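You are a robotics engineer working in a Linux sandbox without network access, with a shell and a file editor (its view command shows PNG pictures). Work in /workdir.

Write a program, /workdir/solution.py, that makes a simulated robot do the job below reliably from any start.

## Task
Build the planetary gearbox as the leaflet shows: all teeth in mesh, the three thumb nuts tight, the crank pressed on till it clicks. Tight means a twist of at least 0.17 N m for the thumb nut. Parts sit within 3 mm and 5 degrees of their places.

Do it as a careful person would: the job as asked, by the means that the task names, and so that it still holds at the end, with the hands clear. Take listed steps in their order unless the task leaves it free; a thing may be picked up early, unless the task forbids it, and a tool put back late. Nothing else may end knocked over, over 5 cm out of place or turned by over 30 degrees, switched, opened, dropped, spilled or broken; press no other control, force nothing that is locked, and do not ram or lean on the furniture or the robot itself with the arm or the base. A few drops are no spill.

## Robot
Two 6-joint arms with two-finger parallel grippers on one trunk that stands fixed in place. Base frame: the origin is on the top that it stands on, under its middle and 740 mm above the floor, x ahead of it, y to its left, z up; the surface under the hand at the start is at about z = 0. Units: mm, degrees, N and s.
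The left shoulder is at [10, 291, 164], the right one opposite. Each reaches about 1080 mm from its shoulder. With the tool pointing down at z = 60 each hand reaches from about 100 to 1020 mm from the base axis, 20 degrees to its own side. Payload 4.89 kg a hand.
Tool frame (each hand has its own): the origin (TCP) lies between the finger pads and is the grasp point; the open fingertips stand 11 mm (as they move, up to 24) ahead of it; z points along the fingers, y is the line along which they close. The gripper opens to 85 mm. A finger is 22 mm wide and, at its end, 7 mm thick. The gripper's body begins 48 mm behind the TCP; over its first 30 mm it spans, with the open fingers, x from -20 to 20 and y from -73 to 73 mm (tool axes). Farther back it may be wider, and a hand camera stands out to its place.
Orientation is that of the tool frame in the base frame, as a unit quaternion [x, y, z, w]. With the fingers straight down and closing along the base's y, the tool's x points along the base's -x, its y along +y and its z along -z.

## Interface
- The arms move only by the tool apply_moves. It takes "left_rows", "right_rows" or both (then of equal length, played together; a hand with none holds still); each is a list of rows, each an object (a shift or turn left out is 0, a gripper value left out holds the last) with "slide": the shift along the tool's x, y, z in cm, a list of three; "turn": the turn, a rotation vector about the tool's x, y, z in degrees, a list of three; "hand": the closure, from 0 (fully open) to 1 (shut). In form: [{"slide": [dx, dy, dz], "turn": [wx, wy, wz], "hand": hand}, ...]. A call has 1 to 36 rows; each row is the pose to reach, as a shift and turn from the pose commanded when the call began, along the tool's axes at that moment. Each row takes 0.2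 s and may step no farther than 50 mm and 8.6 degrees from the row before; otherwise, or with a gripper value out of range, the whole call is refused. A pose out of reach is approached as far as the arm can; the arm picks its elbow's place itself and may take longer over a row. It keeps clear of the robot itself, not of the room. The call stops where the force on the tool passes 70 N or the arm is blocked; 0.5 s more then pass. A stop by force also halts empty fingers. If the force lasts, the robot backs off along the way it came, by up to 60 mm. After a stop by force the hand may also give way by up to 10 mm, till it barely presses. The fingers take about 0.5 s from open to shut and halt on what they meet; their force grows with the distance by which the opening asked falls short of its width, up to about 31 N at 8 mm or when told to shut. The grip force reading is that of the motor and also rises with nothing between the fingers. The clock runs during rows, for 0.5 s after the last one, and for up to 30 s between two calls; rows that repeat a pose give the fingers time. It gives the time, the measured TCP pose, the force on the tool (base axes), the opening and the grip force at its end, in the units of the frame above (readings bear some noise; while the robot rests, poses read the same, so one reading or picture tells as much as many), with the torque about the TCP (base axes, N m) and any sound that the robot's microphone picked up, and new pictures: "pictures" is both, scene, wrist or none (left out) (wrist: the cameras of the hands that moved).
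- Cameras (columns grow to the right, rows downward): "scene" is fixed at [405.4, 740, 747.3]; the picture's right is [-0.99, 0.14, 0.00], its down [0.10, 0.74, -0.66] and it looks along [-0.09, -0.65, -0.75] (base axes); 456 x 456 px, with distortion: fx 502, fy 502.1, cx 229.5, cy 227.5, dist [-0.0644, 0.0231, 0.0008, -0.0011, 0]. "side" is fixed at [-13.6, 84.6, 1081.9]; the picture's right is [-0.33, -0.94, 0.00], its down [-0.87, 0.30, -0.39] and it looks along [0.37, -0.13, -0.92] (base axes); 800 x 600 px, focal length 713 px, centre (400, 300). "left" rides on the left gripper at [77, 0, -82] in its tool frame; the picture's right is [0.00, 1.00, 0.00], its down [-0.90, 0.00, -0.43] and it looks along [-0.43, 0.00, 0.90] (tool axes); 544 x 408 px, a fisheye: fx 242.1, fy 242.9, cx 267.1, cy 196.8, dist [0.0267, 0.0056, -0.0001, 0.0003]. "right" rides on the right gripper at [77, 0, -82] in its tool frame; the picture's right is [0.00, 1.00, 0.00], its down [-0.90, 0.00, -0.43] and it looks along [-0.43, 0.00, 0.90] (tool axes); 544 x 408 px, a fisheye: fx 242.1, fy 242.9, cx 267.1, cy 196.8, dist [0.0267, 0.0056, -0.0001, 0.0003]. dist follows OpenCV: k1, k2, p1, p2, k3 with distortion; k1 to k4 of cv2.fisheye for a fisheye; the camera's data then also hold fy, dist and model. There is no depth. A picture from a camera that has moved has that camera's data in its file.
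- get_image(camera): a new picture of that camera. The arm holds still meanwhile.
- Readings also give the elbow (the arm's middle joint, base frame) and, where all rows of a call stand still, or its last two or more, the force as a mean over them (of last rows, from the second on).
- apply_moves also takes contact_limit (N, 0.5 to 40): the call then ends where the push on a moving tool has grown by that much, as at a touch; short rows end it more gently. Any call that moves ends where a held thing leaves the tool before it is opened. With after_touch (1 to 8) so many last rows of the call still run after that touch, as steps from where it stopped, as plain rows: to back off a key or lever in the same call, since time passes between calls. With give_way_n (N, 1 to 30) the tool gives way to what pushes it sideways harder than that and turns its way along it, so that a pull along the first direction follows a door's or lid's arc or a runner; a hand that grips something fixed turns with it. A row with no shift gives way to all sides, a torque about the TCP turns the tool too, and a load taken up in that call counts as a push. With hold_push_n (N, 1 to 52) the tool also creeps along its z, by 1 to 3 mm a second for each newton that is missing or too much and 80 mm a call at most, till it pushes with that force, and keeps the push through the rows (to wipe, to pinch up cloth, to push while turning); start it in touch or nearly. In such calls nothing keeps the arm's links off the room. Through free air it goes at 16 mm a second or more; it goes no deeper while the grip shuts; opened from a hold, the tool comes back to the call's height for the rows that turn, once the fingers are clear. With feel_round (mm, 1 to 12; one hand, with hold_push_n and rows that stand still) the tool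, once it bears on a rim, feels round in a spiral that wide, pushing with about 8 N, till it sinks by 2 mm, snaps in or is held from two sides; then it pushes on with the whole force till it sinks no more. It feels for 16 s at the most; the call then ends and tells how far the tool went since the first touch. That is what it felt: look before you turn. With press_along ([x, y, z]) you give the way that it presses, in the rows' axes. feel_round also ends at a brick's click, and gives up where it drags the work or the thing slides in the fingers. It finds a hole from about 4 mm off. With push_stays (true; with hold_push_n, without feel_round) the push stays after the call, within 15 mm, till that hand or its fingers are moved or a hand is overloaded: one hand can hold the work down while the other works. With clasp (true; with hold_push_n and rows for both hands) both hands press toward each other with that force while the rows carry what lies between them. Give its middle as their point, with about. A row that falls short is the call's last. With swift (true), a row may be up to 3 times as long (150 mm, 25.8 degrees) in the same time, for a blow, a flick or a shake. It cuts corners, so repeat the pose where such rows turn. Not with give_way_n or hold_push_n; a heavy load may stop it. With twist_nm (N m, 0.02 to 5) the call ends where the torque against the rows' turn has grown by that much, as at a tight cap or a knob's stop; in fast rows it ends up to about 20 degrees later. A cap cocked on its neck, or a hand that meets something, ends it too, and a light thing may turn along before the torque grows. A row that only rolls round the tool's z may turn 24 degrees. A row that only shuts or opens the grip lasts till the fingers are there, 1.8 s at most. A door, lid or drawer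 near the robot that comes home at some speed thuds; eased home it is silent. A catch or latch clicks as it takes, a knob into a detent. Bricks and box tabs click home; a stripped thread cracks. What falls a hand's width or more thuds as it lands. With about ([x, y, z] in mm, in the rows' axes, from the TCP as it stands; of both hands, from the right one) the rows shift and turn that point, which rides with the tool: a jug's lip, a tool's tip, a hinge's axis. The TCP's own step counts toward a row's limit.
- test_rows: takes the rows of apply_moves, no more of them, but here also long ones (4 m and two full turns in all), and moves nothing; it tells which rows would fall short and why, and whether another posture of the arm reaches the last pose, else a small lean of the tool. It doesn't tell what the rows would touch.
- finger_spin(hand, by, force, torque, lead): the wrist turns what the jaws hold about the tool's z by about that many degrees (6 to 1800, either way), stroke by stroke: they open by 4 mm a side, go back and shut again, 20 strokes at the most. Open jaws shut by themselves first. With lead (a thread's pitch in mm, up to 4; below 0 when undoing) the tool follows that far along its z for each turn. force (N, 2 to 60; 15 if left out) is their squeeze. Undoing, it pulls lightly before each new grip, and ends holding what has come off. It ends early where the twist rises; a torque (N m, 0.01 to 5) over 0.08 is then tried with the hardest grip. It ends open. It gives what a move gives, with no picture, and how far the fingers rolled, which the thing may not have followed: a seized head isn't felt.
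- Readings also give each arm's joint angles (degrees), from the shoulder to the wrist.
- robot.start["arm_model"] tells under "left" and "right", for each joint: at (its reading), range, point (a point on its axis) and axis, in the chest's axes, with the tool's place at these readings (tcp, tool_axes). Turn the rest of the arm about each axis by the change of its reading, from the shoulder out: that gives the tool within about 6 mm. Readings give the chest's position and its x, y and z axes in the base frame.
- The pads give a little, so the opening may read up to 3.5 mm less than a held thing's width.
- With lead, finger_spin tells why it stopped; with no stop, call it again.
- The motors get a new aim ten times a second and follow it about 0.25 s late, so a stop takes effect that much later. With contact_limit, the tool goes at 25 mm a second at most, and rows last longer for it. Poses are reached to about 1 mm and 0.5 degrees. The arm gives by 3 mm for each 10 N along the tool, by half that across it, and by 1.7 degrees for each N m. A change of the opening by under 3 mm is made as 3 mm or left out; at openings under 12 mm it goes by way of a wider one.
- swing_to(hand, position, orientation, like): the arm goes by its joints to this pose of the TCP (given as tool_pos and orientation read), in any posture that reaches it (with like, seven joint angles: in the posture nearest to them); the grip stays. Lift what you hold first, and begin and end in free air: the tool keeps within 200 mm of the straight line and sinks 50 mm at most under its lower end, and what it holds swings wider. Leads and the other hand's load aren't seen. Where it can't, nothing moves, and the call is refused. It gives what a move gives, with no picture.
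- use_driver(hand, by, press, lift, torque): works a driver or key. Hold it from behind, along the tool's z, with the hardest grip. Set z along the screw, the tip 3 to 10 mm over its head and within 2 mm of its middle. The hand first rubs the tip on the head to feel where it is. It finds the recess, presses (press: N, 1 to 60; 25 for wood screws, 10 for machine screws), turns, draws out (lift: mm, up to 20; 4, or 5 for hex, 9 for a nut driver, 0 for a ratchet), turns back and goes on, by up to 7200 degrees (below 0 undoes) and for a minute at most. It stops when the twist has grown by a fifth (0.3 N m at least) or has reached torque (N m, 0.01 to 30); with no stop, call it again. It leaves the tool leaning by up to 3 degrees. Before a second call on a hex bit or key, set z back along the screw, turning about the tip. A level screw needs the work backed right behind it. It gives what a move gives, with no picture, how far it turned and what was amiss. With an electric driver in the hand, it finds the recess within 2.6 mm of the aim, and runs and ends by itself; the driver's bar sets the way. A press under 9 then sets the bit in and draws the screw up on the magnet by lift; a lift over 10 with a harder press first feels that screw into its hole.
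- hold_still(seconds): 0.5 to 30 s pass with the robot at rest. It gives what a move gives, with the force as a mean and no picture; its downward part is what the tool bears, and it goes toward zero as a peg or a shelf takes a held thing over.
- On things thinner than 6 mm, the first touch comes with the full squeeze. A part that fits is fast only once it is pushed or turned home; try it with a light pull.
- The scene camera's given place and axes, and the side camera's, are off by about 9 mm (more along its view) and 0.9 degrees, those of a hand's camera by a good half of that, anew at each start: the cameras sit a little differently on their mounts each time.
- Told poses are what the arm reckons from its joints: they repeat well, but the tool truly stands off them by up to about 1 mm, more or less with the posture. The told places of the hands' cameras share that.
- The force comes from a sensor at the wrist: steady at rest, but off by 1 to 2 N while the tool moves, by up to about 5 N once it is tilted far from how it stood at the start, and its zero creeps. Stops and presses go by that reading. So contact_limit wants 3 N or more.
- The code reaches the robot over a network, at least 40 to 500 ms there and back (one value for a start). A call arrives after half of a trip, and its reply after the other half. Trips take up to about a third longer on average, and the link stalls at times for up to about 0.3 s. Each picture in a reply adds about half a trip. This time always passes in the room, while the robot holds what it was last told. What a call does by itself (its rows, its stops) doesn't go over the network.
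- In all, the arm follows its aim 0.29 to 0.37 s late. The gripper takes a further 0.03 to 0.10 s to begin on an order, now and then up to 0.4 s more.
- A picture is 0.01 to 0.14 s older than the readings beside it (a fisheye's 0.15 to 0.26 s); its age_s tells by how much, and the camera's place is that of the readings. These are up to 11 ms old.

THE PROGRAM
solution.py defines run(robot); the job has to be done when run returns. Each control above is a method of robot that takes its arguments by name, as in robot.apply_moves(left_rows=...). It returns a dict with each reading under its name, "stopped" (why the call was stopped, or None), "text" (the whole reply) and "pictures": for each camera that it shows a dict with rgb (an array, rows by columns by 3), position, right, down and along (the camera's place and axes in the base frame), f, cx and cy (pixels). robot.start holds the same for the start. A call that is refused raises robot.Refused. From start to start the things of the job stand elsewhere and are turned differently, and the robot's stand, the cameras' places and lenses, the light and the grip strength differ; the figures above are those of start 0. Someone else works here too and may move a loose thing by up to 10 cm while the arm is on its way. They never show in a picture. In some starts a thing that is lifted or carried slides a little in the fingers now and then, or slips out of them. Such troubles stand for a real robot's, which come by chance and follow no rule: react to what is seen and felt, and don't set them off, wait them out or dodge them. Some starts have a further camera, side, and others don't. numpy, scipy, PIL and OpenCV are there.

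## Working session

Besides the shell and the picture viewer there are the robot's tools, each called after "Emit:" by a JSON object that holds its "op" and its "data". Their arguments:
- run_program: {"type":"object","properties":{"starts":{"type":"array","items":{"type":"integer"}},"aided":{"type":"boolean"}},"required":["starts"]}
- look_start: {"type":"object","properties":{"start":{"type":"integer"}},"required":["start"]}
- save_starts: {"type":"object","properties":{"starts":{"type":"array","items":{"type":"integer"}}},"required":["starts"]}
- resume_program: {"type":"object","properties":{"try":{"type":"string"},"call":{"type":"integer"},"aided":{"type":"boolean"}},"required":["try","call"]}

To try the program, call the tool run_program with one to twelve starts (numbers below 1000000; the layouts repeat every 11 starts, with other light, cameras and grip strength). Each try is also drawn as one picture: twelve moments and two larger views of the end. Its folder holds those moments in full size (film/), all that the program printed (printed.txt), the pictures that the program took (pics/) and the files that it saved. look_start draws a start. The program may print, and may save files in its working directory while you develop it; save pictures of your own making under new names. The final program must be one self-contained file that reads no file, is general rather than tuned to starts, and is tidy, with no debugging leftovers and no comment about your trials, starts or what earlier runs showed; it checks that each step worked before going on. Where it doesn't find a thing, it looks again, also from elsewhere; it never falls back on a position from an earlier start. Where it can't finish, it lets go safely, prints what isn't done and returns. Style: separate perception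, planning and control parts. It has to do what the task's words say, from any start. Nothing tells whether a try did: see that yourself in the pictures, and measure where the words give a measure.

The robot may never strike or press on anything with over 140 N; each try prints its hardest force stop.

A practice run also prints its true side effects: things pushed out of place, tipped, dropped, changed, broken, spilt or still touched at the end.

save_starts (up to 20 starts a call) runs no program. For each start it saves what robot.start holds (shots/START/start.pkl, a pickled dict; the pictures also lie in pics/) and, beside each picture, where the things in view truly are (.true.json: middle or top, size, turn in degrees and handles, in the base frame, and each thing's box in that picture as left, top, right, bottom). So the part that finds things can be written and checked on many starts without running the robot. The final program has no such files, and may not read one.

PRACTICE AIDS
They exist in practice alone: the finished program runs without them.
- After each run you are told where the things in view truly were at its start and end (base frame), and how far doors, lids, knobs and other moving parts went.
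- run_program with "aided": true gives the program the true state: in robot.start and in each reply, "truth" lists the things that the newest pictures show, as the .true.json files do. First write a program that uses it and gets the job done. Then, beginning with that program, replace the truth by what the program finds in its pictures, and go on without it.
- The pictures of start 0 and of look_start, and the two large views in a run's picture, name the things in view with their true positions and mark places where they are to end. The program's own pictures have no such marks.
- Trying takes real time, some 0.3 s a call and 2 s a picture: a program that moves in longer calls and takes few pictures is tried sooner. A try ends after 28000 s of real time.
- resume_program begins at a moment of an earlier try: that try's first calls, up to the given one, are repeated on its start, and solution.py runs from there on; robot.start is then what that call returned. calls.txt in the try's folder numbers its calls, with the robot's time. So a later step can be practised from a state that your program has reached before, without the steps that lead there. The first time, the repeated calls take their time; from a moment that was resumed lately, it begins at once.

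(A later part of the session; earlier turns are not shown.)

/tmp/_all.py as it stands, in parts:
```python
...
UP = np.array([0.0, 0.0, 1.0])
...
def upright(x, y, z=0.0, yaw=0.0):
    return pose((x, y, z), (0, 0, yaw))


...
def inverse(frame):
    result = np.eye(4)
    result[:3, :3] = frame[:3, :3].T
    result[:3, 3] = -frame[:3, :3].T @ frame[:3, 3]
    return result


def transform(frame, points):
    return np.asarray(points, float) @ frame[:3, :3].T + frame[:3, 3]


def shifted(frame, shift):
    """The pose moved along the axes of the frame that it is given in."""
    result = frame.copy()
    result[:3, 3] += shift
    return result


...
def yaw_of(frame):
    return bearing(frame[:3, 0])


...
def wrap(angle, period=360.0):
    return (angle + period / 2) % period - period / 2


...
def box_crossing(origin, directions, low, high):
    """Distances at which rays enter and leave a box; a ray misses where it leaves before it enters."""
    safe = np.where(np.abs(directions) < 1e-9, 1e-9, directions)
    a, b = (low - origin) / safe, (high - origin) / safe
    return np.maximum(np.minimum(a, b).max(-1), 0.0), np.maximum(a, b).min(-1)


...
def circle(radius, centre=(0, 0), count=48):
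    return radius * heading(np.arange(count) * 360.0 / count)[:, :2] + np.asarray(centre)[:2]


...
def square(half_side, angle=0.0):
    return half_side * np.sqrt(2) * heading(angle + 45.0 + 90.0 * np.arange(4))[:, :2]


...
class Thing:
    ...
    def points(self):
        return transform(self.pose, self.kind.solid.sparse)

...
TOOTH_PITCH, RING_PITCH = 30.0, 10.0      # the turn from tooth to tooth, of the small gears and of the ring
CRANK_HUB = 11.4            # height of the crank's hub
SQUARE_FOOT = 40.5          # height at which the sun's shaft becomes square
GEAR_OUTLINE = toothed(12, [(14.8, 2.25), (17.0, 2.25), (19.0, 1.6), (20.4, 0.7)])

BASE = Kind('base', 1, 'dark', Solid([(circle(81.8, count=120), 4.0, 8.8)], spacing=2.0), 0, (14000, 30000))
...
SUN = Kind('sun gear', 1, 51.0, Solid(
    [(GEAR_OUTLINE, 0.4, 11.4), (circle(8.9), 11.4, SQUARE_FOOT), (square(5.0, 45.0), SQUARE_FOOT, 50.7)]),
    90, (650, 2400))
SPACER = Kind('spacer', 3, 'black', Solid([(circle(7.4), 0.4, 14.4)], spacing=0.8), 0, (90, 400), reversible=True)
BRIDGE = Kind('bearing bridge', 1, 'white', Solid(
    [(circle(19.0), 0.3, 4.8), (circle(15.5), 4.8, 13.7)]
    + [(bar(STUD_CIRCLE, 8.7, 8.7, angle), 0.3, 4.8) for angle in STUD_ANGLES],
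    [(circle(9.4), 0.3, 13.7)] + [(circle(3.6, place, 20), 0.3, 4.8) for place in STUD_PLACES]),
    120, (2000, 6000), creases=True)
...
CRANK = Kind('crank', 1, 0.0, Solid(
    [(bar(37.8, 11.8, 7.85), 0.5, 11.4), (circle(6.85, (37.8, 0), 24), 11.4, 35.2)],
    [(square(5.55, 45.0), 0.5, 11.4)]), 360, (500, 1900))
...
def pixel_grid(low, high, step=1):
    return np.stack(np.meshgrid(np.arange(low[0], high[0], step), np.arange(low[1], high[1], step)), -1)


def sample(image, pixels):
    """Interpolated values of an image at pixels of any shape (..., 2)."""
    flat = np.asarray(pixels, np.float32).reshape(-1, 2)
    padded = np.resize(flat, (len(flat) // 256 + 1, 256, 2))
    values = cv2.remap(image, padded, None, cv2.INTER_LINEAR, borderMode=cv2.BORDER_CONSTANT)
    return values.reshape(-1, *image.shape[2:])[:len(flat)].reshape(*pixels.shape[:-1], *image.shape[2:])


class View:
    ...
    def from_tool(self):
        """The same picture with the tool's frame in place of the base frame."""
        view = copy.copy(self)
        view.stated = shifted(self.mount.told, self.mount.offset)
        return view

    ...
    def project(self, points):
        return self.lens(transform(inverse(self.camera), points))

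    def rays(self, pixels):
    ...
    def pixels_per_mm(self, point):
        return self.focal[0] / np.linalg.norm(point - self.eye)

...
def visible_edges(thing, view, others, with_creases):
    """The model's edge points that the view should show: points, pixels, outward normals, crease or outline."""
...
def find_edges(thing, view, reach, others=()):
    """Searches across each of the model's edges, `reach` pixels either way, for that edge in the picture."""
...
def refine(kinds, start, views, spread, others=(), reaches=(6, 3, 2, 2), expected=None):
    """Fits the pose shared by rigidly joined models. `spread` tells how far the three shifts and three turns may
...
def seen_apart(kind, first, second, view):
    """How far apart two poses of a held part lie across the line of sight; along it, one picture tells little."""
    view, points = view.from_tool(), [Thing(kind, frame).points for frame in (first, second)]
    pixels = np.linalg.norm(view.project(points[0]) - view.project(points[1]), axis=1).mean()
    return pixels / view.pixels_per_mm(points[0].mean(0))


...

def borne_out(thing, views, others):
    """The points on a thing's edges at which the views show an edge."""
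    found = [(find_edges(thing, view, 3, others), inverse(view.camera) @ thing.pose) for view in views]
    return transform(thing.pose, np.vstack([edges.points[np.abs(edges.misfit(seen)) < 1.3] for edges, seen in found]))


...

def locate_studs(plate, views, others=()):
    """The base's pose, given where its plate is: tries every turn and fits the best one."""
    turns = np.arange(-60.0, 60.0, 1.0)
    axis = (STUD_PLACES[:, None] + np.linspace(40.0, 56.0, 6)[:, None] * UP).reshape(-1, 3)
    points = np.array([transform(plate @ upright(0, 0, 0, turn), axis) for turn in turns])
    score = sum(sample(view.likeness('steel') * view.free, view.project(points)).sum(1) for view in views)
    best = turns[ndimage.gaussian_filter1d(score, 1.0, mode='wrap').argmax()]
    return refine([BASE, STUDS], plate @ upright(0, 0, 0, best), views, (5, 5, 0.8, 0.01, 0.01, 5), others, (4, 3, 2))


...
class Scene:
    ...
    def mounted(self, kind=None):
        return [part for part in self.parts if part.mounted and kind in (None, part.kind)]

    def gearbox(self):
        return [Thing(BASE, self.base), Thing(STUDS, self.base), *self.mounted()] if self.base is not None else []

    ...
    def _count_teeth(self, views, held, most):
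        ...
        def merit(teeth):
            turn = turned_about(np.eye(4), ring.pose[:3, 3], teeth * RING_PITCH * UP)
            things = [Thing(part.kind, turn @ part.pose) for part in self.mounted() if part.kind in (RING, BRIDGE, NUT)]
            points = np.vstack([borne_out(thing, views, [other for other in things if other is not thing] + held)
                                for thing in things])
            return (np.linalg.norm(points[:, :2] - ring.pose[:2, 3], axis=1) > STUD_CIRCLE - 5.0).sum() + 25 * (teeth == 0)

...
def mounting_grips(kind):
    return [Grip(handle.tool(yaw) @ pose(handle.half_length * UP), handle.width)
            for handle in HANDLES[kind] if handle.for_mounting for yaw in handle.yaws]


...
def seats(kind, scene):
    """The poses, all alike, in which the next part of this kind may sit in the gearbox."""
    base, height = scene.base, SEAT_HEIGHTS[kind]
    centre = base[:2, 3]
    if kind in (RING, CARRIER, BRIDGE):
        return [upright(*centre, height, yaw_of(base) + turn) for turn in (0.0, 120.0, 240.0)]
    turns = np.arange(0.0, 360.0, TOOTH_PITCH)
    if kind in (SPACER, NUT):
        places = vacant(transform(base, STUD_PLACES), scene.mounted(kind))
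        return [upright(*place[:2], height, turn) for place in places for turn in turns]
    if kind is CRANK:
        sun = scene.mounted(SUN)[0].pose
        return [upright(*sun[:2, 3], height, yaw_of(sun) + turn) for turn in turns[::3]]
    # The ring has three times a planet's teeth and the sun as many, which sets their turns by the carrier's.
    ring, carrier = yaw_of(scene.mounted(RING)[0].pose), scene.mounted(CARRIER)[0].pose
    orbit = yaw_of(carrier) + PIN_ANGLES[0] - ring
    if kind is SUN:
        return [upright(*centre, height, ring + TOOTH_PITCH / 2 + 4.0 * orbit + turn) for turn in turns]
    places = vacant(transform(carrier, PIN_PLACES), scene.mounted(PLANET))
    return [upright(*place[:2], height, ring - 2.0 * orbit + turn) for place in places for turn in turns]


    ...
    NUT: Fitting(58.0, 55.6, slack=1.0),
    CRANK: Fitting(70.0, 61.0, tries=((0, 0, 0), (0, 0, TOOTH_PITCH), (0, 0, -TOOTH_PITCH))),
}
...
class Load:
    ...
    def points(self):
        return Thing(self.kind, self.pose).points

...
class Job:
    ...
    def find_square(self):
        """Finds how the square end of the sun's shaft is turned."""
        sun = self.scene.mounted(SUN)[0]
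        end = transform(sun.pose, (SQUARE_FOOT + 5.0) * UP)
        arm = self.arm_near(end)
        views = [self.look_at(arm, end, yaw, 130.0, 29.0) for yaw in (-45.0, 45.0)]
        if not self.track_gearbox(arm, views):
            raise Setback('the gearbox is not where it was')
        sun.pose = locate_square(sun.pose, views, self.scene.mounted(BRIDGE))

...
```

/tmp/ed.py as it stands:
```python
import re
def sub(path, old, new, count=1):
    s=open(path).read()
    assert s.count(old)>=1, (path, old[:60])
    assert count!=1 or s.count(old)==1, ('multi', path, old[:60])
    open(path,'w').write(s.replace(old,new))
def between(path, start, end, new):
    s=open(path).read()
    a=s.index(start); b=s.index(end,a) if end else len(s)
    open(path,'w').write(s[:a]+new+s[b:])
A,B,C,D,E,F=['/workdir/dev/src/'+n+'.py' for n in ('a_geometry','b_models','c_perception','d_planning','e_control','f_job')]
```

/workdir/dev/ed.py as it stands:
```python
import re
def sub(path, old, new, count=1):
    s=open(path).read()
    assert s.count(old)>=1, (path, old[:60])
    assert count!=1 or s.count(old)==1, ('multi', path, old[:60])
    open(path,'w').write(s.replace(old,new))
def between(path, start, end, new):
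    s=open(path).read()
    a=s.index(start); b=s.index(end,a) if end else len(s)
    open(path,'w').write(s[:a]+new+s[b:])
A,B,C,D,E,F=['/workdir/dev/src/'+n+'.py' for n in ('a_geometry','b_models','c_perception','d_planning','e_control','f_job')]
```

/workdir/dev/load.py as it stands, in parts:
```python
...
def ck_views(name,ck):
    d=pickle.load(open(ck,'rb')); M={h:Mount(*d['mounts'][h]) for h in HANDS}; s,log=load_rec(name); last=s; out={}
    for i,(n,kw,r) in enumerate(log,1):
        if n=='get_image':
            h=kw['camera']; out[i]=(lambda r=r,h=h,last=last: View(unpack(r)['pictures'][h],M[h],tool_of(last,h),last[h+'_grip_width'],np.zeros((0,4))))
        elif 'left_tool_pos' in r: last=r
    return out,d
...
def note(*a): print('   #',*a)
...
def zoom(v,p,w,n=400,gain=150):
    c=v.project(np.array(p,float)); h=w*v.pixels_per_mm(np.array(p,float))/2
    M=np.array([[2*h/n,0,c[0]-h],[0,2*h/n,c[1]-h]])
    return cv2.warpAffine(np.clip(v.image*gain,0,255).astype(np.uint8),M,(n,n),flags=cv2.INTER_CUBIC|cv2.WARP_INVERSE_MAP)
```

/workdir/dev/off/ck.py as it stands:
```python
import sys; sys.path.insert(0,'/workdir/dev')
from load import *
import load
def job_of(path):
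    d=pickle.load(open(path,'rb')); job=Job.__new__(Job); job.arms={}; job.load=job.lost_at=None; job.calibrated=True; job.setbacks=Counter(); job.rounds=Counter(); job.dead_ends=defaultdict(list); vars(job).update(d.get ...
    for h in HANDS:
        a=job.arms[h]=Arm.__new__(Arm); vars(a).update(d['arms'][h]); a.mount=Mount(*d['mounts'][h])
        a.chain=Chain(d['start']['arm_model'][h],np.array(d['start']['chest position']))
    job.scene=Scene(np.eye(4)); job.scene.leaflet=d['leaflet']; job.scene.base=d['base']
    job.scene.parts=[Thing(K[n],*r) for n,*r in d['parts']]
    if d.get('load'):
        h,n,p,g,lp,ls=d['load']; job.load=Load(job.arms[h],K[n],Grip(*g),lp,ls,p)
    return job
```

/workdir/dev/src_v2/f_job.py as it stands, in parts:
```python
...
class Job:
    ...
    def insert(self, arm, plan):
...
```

```bash
cd /workdir && cat > dev/off/sq2.py <<'EOF'
import sys,re; sys.path.insert(0,'/workdir/dev/off')
from ck import *
data=pickle.load(open('/tmp/sq.pkl','rb'))
def misfit(frame,eye,rays,colours,half,top):
    to=inverse(frame); o=transform(to,eye); d=rays@to[:3,:3].T
    near,far=box_crossing(o,d,np.array([-half,-half,SQUARE_FOOT]),np.array([half,half,top]))
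    p=o+near[:,None]*d
    face=np.where(p[:,2]>top-.01,0,1+(np.abs(p[:,0])>np.abs(p[:,1])))
    f=o+d*((SQUARE_FOOT-o[2])/d[:,2])[:,None]; r=np.hypot(f[:,0],f[:,1])
    lab=np.where(near<far,face,3+np.digitize(r,(8.3,9.9)))
    n=np.bincount(lab,minlength=6)
    return (colours**2).sum()-sum((np.bincount(lab,c,6)**2/np.maximum(n,1)).sum() for c in colours.T)
def scan(sun,views,half=5.0,top=50.7,R=1.0,mode='rgb',size=9.):
    turns=np.arange(0.,90.,3.); total=0
    for v in views:
        mid=transform(sun,(0,0,46.)); g=np.stack(np.meshgrid(*[np.arange(-size,size+.1,0.5)]*2),-1).reshape(-1,2); g=g[np.linalg.norm(g,axis=1)<size]
        px=v.project(mid)+g*v.pixels_per_mm(mid); rays=v.rays(px); col=sample(v.image,px)
        if mode=='val': col=col[:,:2].mean(1,keepdims=True)
        if mode=='log': col=np.log(col[:,:2].mean(1,keepdims=True)+.05)
        shifts=list(itertools.product(np.arange(-R,R+.01,0.5),np.arange(-R,R+.01,0.5),[0.]))
        sc=np.array([min(misfit(shifted(sun@upright(0,0,0,t+45),s),v.eye,rays,col,half,top) for s in shifts) for t in turns])
        total=total+np.log(sc)
    return turns,-total
if __name__=='__main__':
  for kw in eval(sys.argv[1]):
    E=[];M=[]
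    for name,p,views,sun,bridge,crank in data:
        turns,s=scan(sun,views,**kw); b=turns[s.argmax()]
        E.append(wrap(yaw_of(sun)+b-crank,90)); M.append(s.max()-s[np.abs(wrap(turns-b,90))>15].max())
    E=np.array(E);M=np.array(M)
    print(kw,np.percentile(np.abs(E),[50,75,90,100]),(np.abs(E)>12).sum(),np.percentile(M,[0,10,50])); print(' '.join(map(str,E.round().astype(int))))
EOF
time (python dev/off/sq2.py "[{},dict(mode='val',size=7.5)]" & python dev/off/sq2.py "[dict(mode='val'),dict(mode='log',size=7.5)]"; wait)
```

```text
{'mode': 'val'} [ 2.75  4.61  7.64 29.17] 5 [0.08 0.15 0.26]
3 3 3 3 -4 -4 -3 -3 -6 0 3 3 3 -3 -3 -1 -7 -6 -3 2 2 8 -4 0 0 4 -5 -1 -13 0 3 3 -1 -1 2 -7 -1 -2 1 -2 -2 1 -6 -6 -2 -2 -2 -1 -1 -4 2 -1 -26 -29 -29 -29 -5 0 -4 -3 -6 -3 -3 0 -7 -1 -4 -9 -3 -3 -3 -2 -2 -5 -8
{'mode': 'log', 'size': 7.5} [ 2.94  5.02  8.33 29.19] 5 [0.12 0.21 0.41]
0 6 12 6 -4 -4 0 -3 -3 6 3 0 0 -3 -6 2 -1 -3 -3 -1 2 5 -1 -6 -3 4 -5 2 -10 0 3 -3 -1 -1 5 -4 2 10 4 1 -2 1 -3 -6 10 -2 -2 2 -1 -4 -1 -1 -29 -29 -29 -29 -2 0 -4 -6 0 -3 -3 -6 -4 -1 -4 -6 -3 -3 -3 -5 -5 -2 -2
{} [ 3.3   5.22  8.08 29.19] 4 [0.08 0.14 0.25]
3 3 3 3 -4 -4 -6 0 -6 0 3 3 0 -3 -3 -1 -7 -3 -9 2 -1 -4 -4 3 0 1 -8 -1 -4 3 3 0 -4 -4 2 -4 -4 1 -2 -2 -2 1 0 -6 -2 -2 -2 -1 -4 -1 2 -1 -29 -26 -26 -29 -5 0 -4 -9 -6 -6 -3 0 -7 -4 -4 -9 -3 -3 -3 -5 -5 -5 -8
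{'mode': 'val', 'size': 7.5} [ 2.9   5.66 10.41 29.19] 7 [0.15 0.24 0.39]
-6 0 12 6 -1 -4 0 -3 -3 6 3 0 6 -3 0 2 -1 3 -3 -1 5 5 -1 -6 -3 4 -5 2 -10 0 3 6 -1 -1 2 -4 -1 10 4 1 -2 -2 -9 -6 10 -2 -2 2 -1 -4 2 -1 -29 -29 -29 -29 -2 3 -4 -6 0 -3 -3 -6 -19 -1 -10 -6 -3 -3 0 -14 -5 -2 -2
real	0m39.433s
user	1m14.371s
sys	0m2.133s
```

```bash
cd /workdir && cat > /tmp/t4.py <<'EOF'
import sys; sys.path.insert(0,'/workdir/dev/off')
from sq2 import *
last=None; out=''
for name,p,views,sun,bridge,crank in data:
    turns,s=scan(sun,views,R=1.0); 
    k=s.argmax(); a,b,c=s[k-1],s[k],s[(k+1)%len(s)]; t=turns[k]+1.5*(a-c)/(a-2*b+c)
    if name!=last: out+=' | '+name[-3:]+':'
    last=name; out+=' %.0f'%wrap(t,30)
print(out)
EOF
python /tmp/t4.py
```

```text
 | 110: 3 3 | 112: 3 2 | 113: -3 -2 | 114: 0 5 0 | 115: 1 3 2 | 116: 4 0 1 | 117: 2 -3 | 118: -1 -6 | 120: 2 -1 -2 -3 | 121: 2 -1 | 122: 3 -5 | 123: 2 -1 | 124: 2 2 | 125: 1 -2 -2 | 126: 5 1 1 | 127: -1 -2 -2 | 128: 2 5 | 129: 5 -1 | 130: -1 -0 0 | 131: 4 1 2 | 132: 3 -0 | 134: 1 2 2 0 -6 | 135: -1 -2 | 136: -2 0 -0 3 6 | 137: -3 1 -1 | 138: -2 2 3 2 | 139: 1 1 0 -3
```

```bash
cd /workdir && cat > /tmp/e4.py <<'EOF'
exec(open('/workdir/dev/ed.py').read())
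between(C,'def borne_out(','def locate_studs(','''def borne_out(thing, view, others):
    """The points on a thing's edges at which the view shows an edge."""
    edges = find_edges(thing, view, 3, others)
    return transform(thing.pose, edges.points[np.abs(edges.misfit(inverse(view.camera) @ thing.pose)) < 1.3])


def shaft_faces(sun, eye, rays):
    """Numbers the faces that the rays meet at the end of the sun's shaft: three of the square, the shoulder under it,
    the gap round that, and the bridge."""
    to_square = inverse(sun @ upright(0, 0, SQUARE_FOOT, 45.0))
    eye, rays = transform(to_square, eye), rays @ to_square[:3, :3].T
    corner = np.array([SQUARE_HALF_SIDE, SQUARE_HALF_SIDE, SUN.solid.high[2] - SQUARE_FOOT])
    near, far = box_crossing(eye, rays, corner * (-1, -1, 0), corner)
    on_square = (np.abs(eye + near[:, None] * rays) - corner).argmax(1)
    radii = np.linalg.norm(eye - eye[2] / rays[:, 2:] * rays, axis=1)
    return np.where(near < far, on_square, 3 + np.digitize(radii, (8.3, 9.9)))


def locate_square(sun, views):
    """The sun's teeth look the same after a turn by one tooth. Its true turn is the one at which the faces at the end
    of its shaft part the pictures into the evenest patches."""
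    def unevenness(faces, colours):
        means = np.array([np.bincount(faces, channel) for channel in colours.T]) / np.maximum(np.bincount(faces), 1)
        return np.log(((colours - means.T[faces]) ** 2).sum())

    middle, turns = transform(sun, (SQUARE_FOOT + 5.5) * UP), np.arange(-45.0, 45.0, 3.0)
    disc, shifts = (pixel_grid((-size,) * 2, (size + 0.1,) * 2, 0.5).reshape(-1, 2) for size in (9.0, 1.0))
    costs = 0.005 * np.abs(wrap(turns, TOOTH_PITCH))
    for view in views:
        pixels = view.project(middle) + disc[np.linalg.norm(disc, axis=1) < 9.0] * view.pixels_per_mm(middle)
        rays, colours = view.rays(pixels), sample(view.image, pixels)
        costs += [min(unevenness(shaft_faces(sun @ upright(*shift, 0, turn), view.eye, rays), colours) for shift in shifts)
                  for turn in turns]
    note('square', turns[costs.argmin()], round(costs[np.abs(wrap(turns - turns[costs.argmin()], 90)) > 15].min() - costs.min(), 2))
    return sun @ upright(0, 0, 0, turns[costs.argmin()])


''')
sub(C,'''            points = np.vstack([borne_out(thing, views, [other for other in things if other is not thing] + held)
                                for thing in things])
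''','''            points = np.vstack([borne_out(thing, view, [other for other in things if other is not thing] + held)
                                for thing in things for view in views])
''')
sub(B,"SQUARE_FOOT = 40.5          # height at which the sun's shaft becomes square\n","SQUARE_FOOT = 40.5          # height at which the sun's shaft becomes square\nSQUARE_HALF_SIDE = 5.0\n")
sub(B,"(square(5.0, 45.0), SQUARE_FOOT, 50.7)]),\n    90,","\n     (square(SQUARE_HALF_SIDE, 45.0), SQUARE_FOOT, 50.7)]), 90,")
sub(B,"(circle(8.9), 11.4, SQUARE_FOOT), \n","(circle(8.9), 11.4, SQUARE_FOOT),\n")
sub(F,"locate_square(sun.pose, views, self.scene.mounted(BRIDGE))","locate_square(sun.pose, views)")
sub(F,"tries=((0, 0, 0), (0, 0, TOOTH_PITCH), (0, 0, -TOOTH_PITCH))","tries=((0, 0, 0), (0, 0, 6.0), (0, 0, -6.0))")
sub(F,"            if kind is CRANK:\n","            if kind is CRANK and part.standing:\n")
EOF
python /tmp/e4.py && cat > /tmp/t5.py <<'EOF'
import sys; sys.path.insert(0,'/workdir/dev/off')
from ck import *
import load
last=[]; load.note=lambda *a:last.append(a)
data=pickle.load(open('/tmp/sq.pkl','rb')); t=time.time()
print(' '.join('%.0f'%wrap(yaw_of(locate_square(sun,views))-crank,90) for name,p,views,sun,bridge,crank in data),(time.time()-t)/len(data))
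print(np.percentile([a[2] for a in last],[0,10,50]))
EOF
python /tmp/t5.py; cat > /tmp/t6.py <<'EOF'
import sys,re; sys.path.insert(0,'/workdir/dev/off')
from ck import *
ims=[]
for name,pic in [('024_start132',437),('024_start135',422),('024_start137',459),('022_start119',329),('023_start131',284)]:
    run='/workdir/runs/'+name; ck=f'{run}/ck{pic}.pkl'; V,_=ck_views(name,ck); job=job_of(ck); L=job.load
    g=None
    for l in open(run+'/trace.txt'):
        m=re.match(r'(\d+) get_image',l)
        if m: p=int(m[1])
        if p>pic if m else False: break
        if 'gripped' in l: g=p
    col=[]
    for k in (g,pic):
        v=V[k]().from_tool(); c=Thing(SPACER,L.pose).centre; n=240; w=40
        im=zoom(v,c,w,n,330); h=w*v.pixels_per_mm(c)/2
        e=visible_edges(Thing(SPACER,L.pose),v,[],False)
        for q in (e[1]-v.project(c)+h)*n/(2*h): cv2.circle(im,tuple(np.round(q).astype(int).tolist()),1,(0,255,0),-1)
        col.append(im)
    ims.append(np.vstack(col))
cv2.imwrite('/workdir/dev/v/sp.png',np.hstack(ims)[...,::-1])
EOF
python /tmp/t6.py
```

```text
0 -0 3 0 -4 -1 -3 -6 -6 -0 3 -0 -3 -3 -3 -4 -4 -3 -9 -1 -1 -1 -1 0 0 4 -5 -4 -4 0 -0 -0 -1 -1 -1 -4 -4 1 1 1 -5 -2 -3 -6 -2 -2 -2 2 -4 -4 -1 -1 -29 -29 -26 -26 -5 -0 -1 -6 -6 -6 -6 0 -4 -4 -4 -6 -6 -6 -3 -2 -2 -5 -5 0.36992683410644533
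[0.12 0.2  0.3 ]
```

View /workdir/dev/v/sp.png

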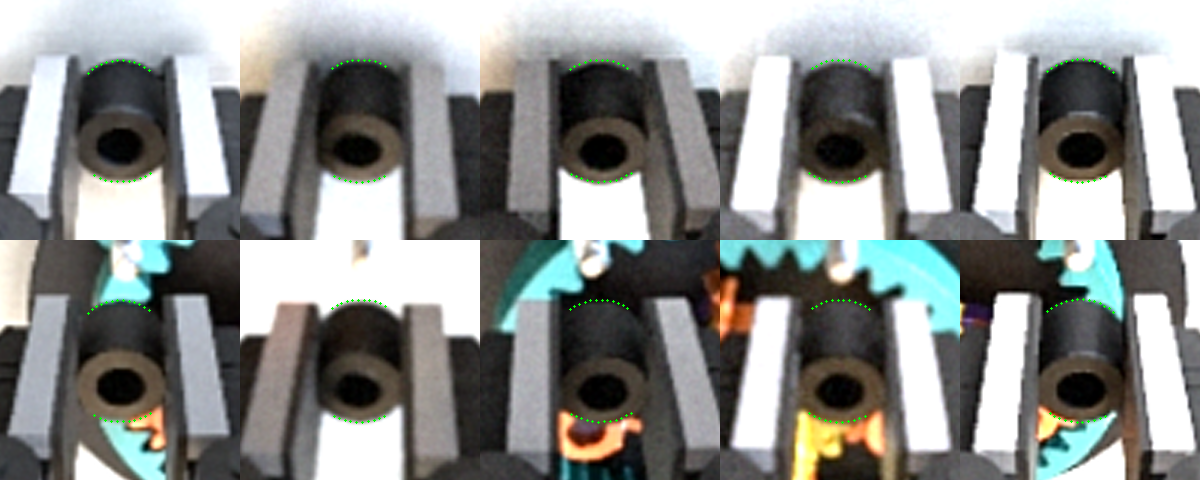

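```bash
cd /workdir && cat > dev/off/hand2.py <<'EOF'
import sys,re; sys.path.insert(0,'/workdir/dev/off')
from ck import *
import load
load.note=lambda *a:None
out={r:[] for r in [(10,5,3,2),(6,3,2),(5,3,2),(4,3,2)]}
nominal=inverse(mounting_grips(SPACER)[0].tool)
for run in sorted(glob.glob('/workdir/runs/02[234]_start*')):
    name=run.split('/')[-1]; cks=sorted(int(re.findall(r'ck(\d+)',f)[0]) for f in glob.glob(run+'/ck*.pkl'))
    V,_=ck_views(name,f'{run}/ck{cks[-1]}.pkl'); on=False; seen={}
    for l in open(run+'/trace.txt'):
        m=re.match(r'(\d+) get_image',l)
        if m: p=int(m[1])
        if '# plan' in l: on='spacer' in l and 'True' in l
        if on and ('gripped' in l or 'in hand' in l):
            v=V[p](); sc=job_of(f'{run}/ck{max(c for c in cks if c<p)}.pkl').scene
            others=[Thing(o.kind,inverse(v.tool)@o.pose) for o in sc.gearbox()]
            for r in out:
                start=nominal if 'gripped' in l else seen[r]
                f=refine([SPACER],start,[v.from_tool()],(3,.7,3,.7,5,1.5),others,r); a=seen_apart(SPACER,start,f.pose,v)
                if 'gripped' in l: seen[r]=f.pose
                out[r].append((name[-3:],p,'g' if 'gripped' in l else 'h',round(a,1),round(f.support,2)))
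for r,o in out.items(): print(r,len(o),[x for x in o if x[3]>1.0 and x[4]>.55])
EOF
python dev/off/hand2.py | sed 's/np.float64//g; s/[()'"'"']//g'
```

```text
10, 5, 3, 2 297 [124, 255, g, 1.5, 0.88, 132, 437, h, 1.6, 0.75, 132, 490, h, 1.6, 0.71, 132, 515, g, 1.6, 0.88, 132, 519, h, 1.6, 1.0, 135, 415, g, 1.6, 0.91, 135, 422, h, 1.6, 1.0, 135, 487, g, 1.4, 0.9, 135, 491, h, 1.7, 1.0, 135, 517, g, 1.4, 0.83, 136, 536, g, 1.7, 0.91, 137, 562, g, 1.8, 0.92, 137, 566, h, 1.7, 0.83, 137, 595, h, 1.4, 0.91, 137, 677, g, 1.5, 0.81, 138, 491, g, 1.6, 0.83, 138, 495, h, 2.7, 1.0, 138, 520, g, 1.5, 0.88]
6, 3, 2 297 [124, 255, g, 1.5, 0.88, 126, 240, h, 2.7, 0.61, 132, 437, h, 1.6, 0.75, 132, 490, h, 1.7, 0.67, 132, 515, g, 1.6, 0.88, 132, 519, h, 1.6, 1.0, 135, 419, h, 1.5, 0.87, 137, 562, g, 1.8, 0.92, 137, 566, h, 1.7, 0.83, 137, 677, g, 1.5, 0.85, 138, 495, h, 1.2, 1.0]
5, 3, 2 297 [132, 437, h, 1.6, 0.75, 137, 459, h, 2.7, 0.57, 138, 495, h, 1.2, 1.0]
4, 3, 2 297 [138, 495, h, 1.2, 1.0]
```

```bash
cd /workdir && ls dev dev/src && wc -l dev/src/*.py && diff -r dev/src dev/src_v6 | head -200
```

```text
dev:
build.py
ck338.pkl
core0.py
dims.py
dims2.py
ed.py
lay.py
lib0.py
load.py
off
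src
src_v2
src_v3
src_v4
src_v5
src_v6
t1.py
tail.py
tr.sh
v
vis.py
x

dev/src:
a_geometry.py
b_models.py
c_perception.py
d_planning.py
e_control.py
f_job.py
   140 dev/src/a_geometry.py
   224 dev/src/b_models.py
   813 dev/src/c_perception.py
   459 dev/src/d_planning.py
   123 dev/src/e_control.py
   582 dev/src/f_job.py
  2341 total
diff -r dev/src/b_models.py dev/src_v6/b_models.py
178d177
< SQUARE_HALF_SIDE = 5.0
192,193c191,192
<     [(GEAR_OUTLINE, 0.4, 11.4), (circle(8.9), 11.4, SQUARE_FOOT),
<      (square(SQUARE_HALF_SIDE, 45.0), SQUARE_FOOT, 50.7)]), 90, (650, 2400))
---
>     [(GEAR_OUTLINE, 0.4, 11.4), (circle(8.9), 11.4, SQUARE_FOOT), (square(5.0, 45.0), SQUARE_FOOT, 50.7)]),
>     90, (650, 2400))
diff -r dev/src/c_perception.py dev/src_v6/c_perception.py
515,549c515,527
< def borne_out(thing, view, others):
<     """The points on a thing's edges at which the view shows an edge."""
<     edges = find_edges(thing, view, 3, others)
<     return transform(thing.pose, edges.points[np.abs(edges.misfit(inverse(view.camera) @ thing.pose)) < 1.3])
< 
< 
< def shaft_faces(sun, eye, rays):
<     """Numbers the faces that the rays meet at the end of the sun's shaft: three of the square, the shoulder under it,
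<     the gap round that, and the bridge."""
<     to_square = inverse(sun @ upright(0, 0, SQUARE_FOOT, 45.0))
<     eye, rays = transform(to_square, eye), rays @ to_square[:3, :3].T
<     corner = np.array([SQUARE_HALF_SIDE, SQUARE_HALF_SIDE, SUN.solid.high[2] - SQUARE_FOOT])
<     near, far = box_crossing(eye, rays, corner * (-1, -1, 0), corner)
<     on_square = (np.abs(eye + near[:, None] * rays) - corner).argmax(1)
<     radii = np.linalg.norm(eye - eye[2] / rays[:, 2:] * rays, axis=1)
<     return np.where(near < far, on_square, 3 + np.digitize(radii, (8.3, 9.9)))
< 
< 
< def locate_square(sun, views):
<     """The sun's teeth look the same after a turn by one tooth. Its true turn is the one at which the faces at the end
<     of its shaft part the pictures into the evenest patches."""
<     def unevenness(faces, colours):
<         means = np.array([np.bincount(faces, channel) for channel in colours.T]) / np.maximum(np.bincount(faces), 1)
<         return np.log(((colours - means.T[faces]) ** 2).sum())
< 
<     middle, turns = transform(sun, (SQUARE_FOOT + 5.5) * UP), np.arange(-45.0, 45.0, 3.0)
<     disc, shifts = (pixel_grid((-size,) * 2, (size + 0.1,) * 2, 0.5).reshape(-1, 2) for size in (9.0, 1.0))
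<     costs = 0.005 * np.abs(wrap(turns, TOOTH_PITCH))
<     for view in views:
<         pixels = view.project(middle) + disc[np.linalg.norm(disc, axis=1) < 9.0] * view.pixels_per_mm(middle)
<         rays, colours = view.rays(pixels), sample(view.image, pixels)
<         costs += [min(unevenness(shaft_faces(sun @ upright(*shift, 0, turn), view.eye, rays), colours) for shift in shifts)
<                   for turn in turns]
<     note('square', turns[costs.argmin()], round(costs[np.abs(wrap(turns - turns[costs.argmin()], 90)) > 15].min() - costs.min(), 2))
<     return sun @ upright(0, 0, 0, turns[costs.argmin()])
---
> def borne_out(thing, views, others):
>     """The points on a thing's edges at which the views show an edge."""
>     found = [(find_edges(thing, view, 3, others), inverse(view.camera) @ thing.pose) for view in views]
>     return transform(thing.pose, np.vstack([edges.points[np.abs(edges.misfit(seen)) < 1.3] for edges, seen in found]))
> 
> 
> def locate_square(sun, views, others):
>     """The sun's teeth look the same after a turn by one tooth; its square end tells which turn is the true one."""
>     def count(frame):
>         return (borne_out(Thing(SUN, frame), views, others)[:, 2] > sun[2, 3] + SQUARE_FOOT).sum()
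> 
>     note('square', [count(sun @ upright(0, 0, 0, turn)) for turn in (0.0, 30.0, -30.0)])
>     return max((sun @ upright(0, 0, 0, turn) for turn in (0.0, TOOTH_PITCH, -TOOTH_PITCH)), key=count)
698,699c676,677
<             points = np.vstack([borne_out(thing, view, [other for other in things if other is not thing] + held)
<                                 for thing in things for view in views])
---
>             points = np.vstack([borne_out(thing, views, [other for other in things if other is not thing] + held)
>                                 for thing in things])
diff -r dev/src/f_job.py dev/src_v6/f_job.py
40c40
<     CRANK: Fitting(70.0, 61.0, tries=((0, 0, 0), (0, 0, 6.0), (0, 0, -6.0))),
---
>     CRANK: Fitting(70.0, 61.0, tries=((0, 0, 0), (0, 0, TOOTH_PITCH), (0, 0, -TOOTH_PITCH))),
440c440
<             if kind is CRANK and part.standing:
---
>             if kind is CRANK:
453c453
<         sun.pose = locate_square(sun.pose, views)
---
>         sun.pose = locate_square(sun.pose, views, self.scene.mounted(BRIDGE))
```

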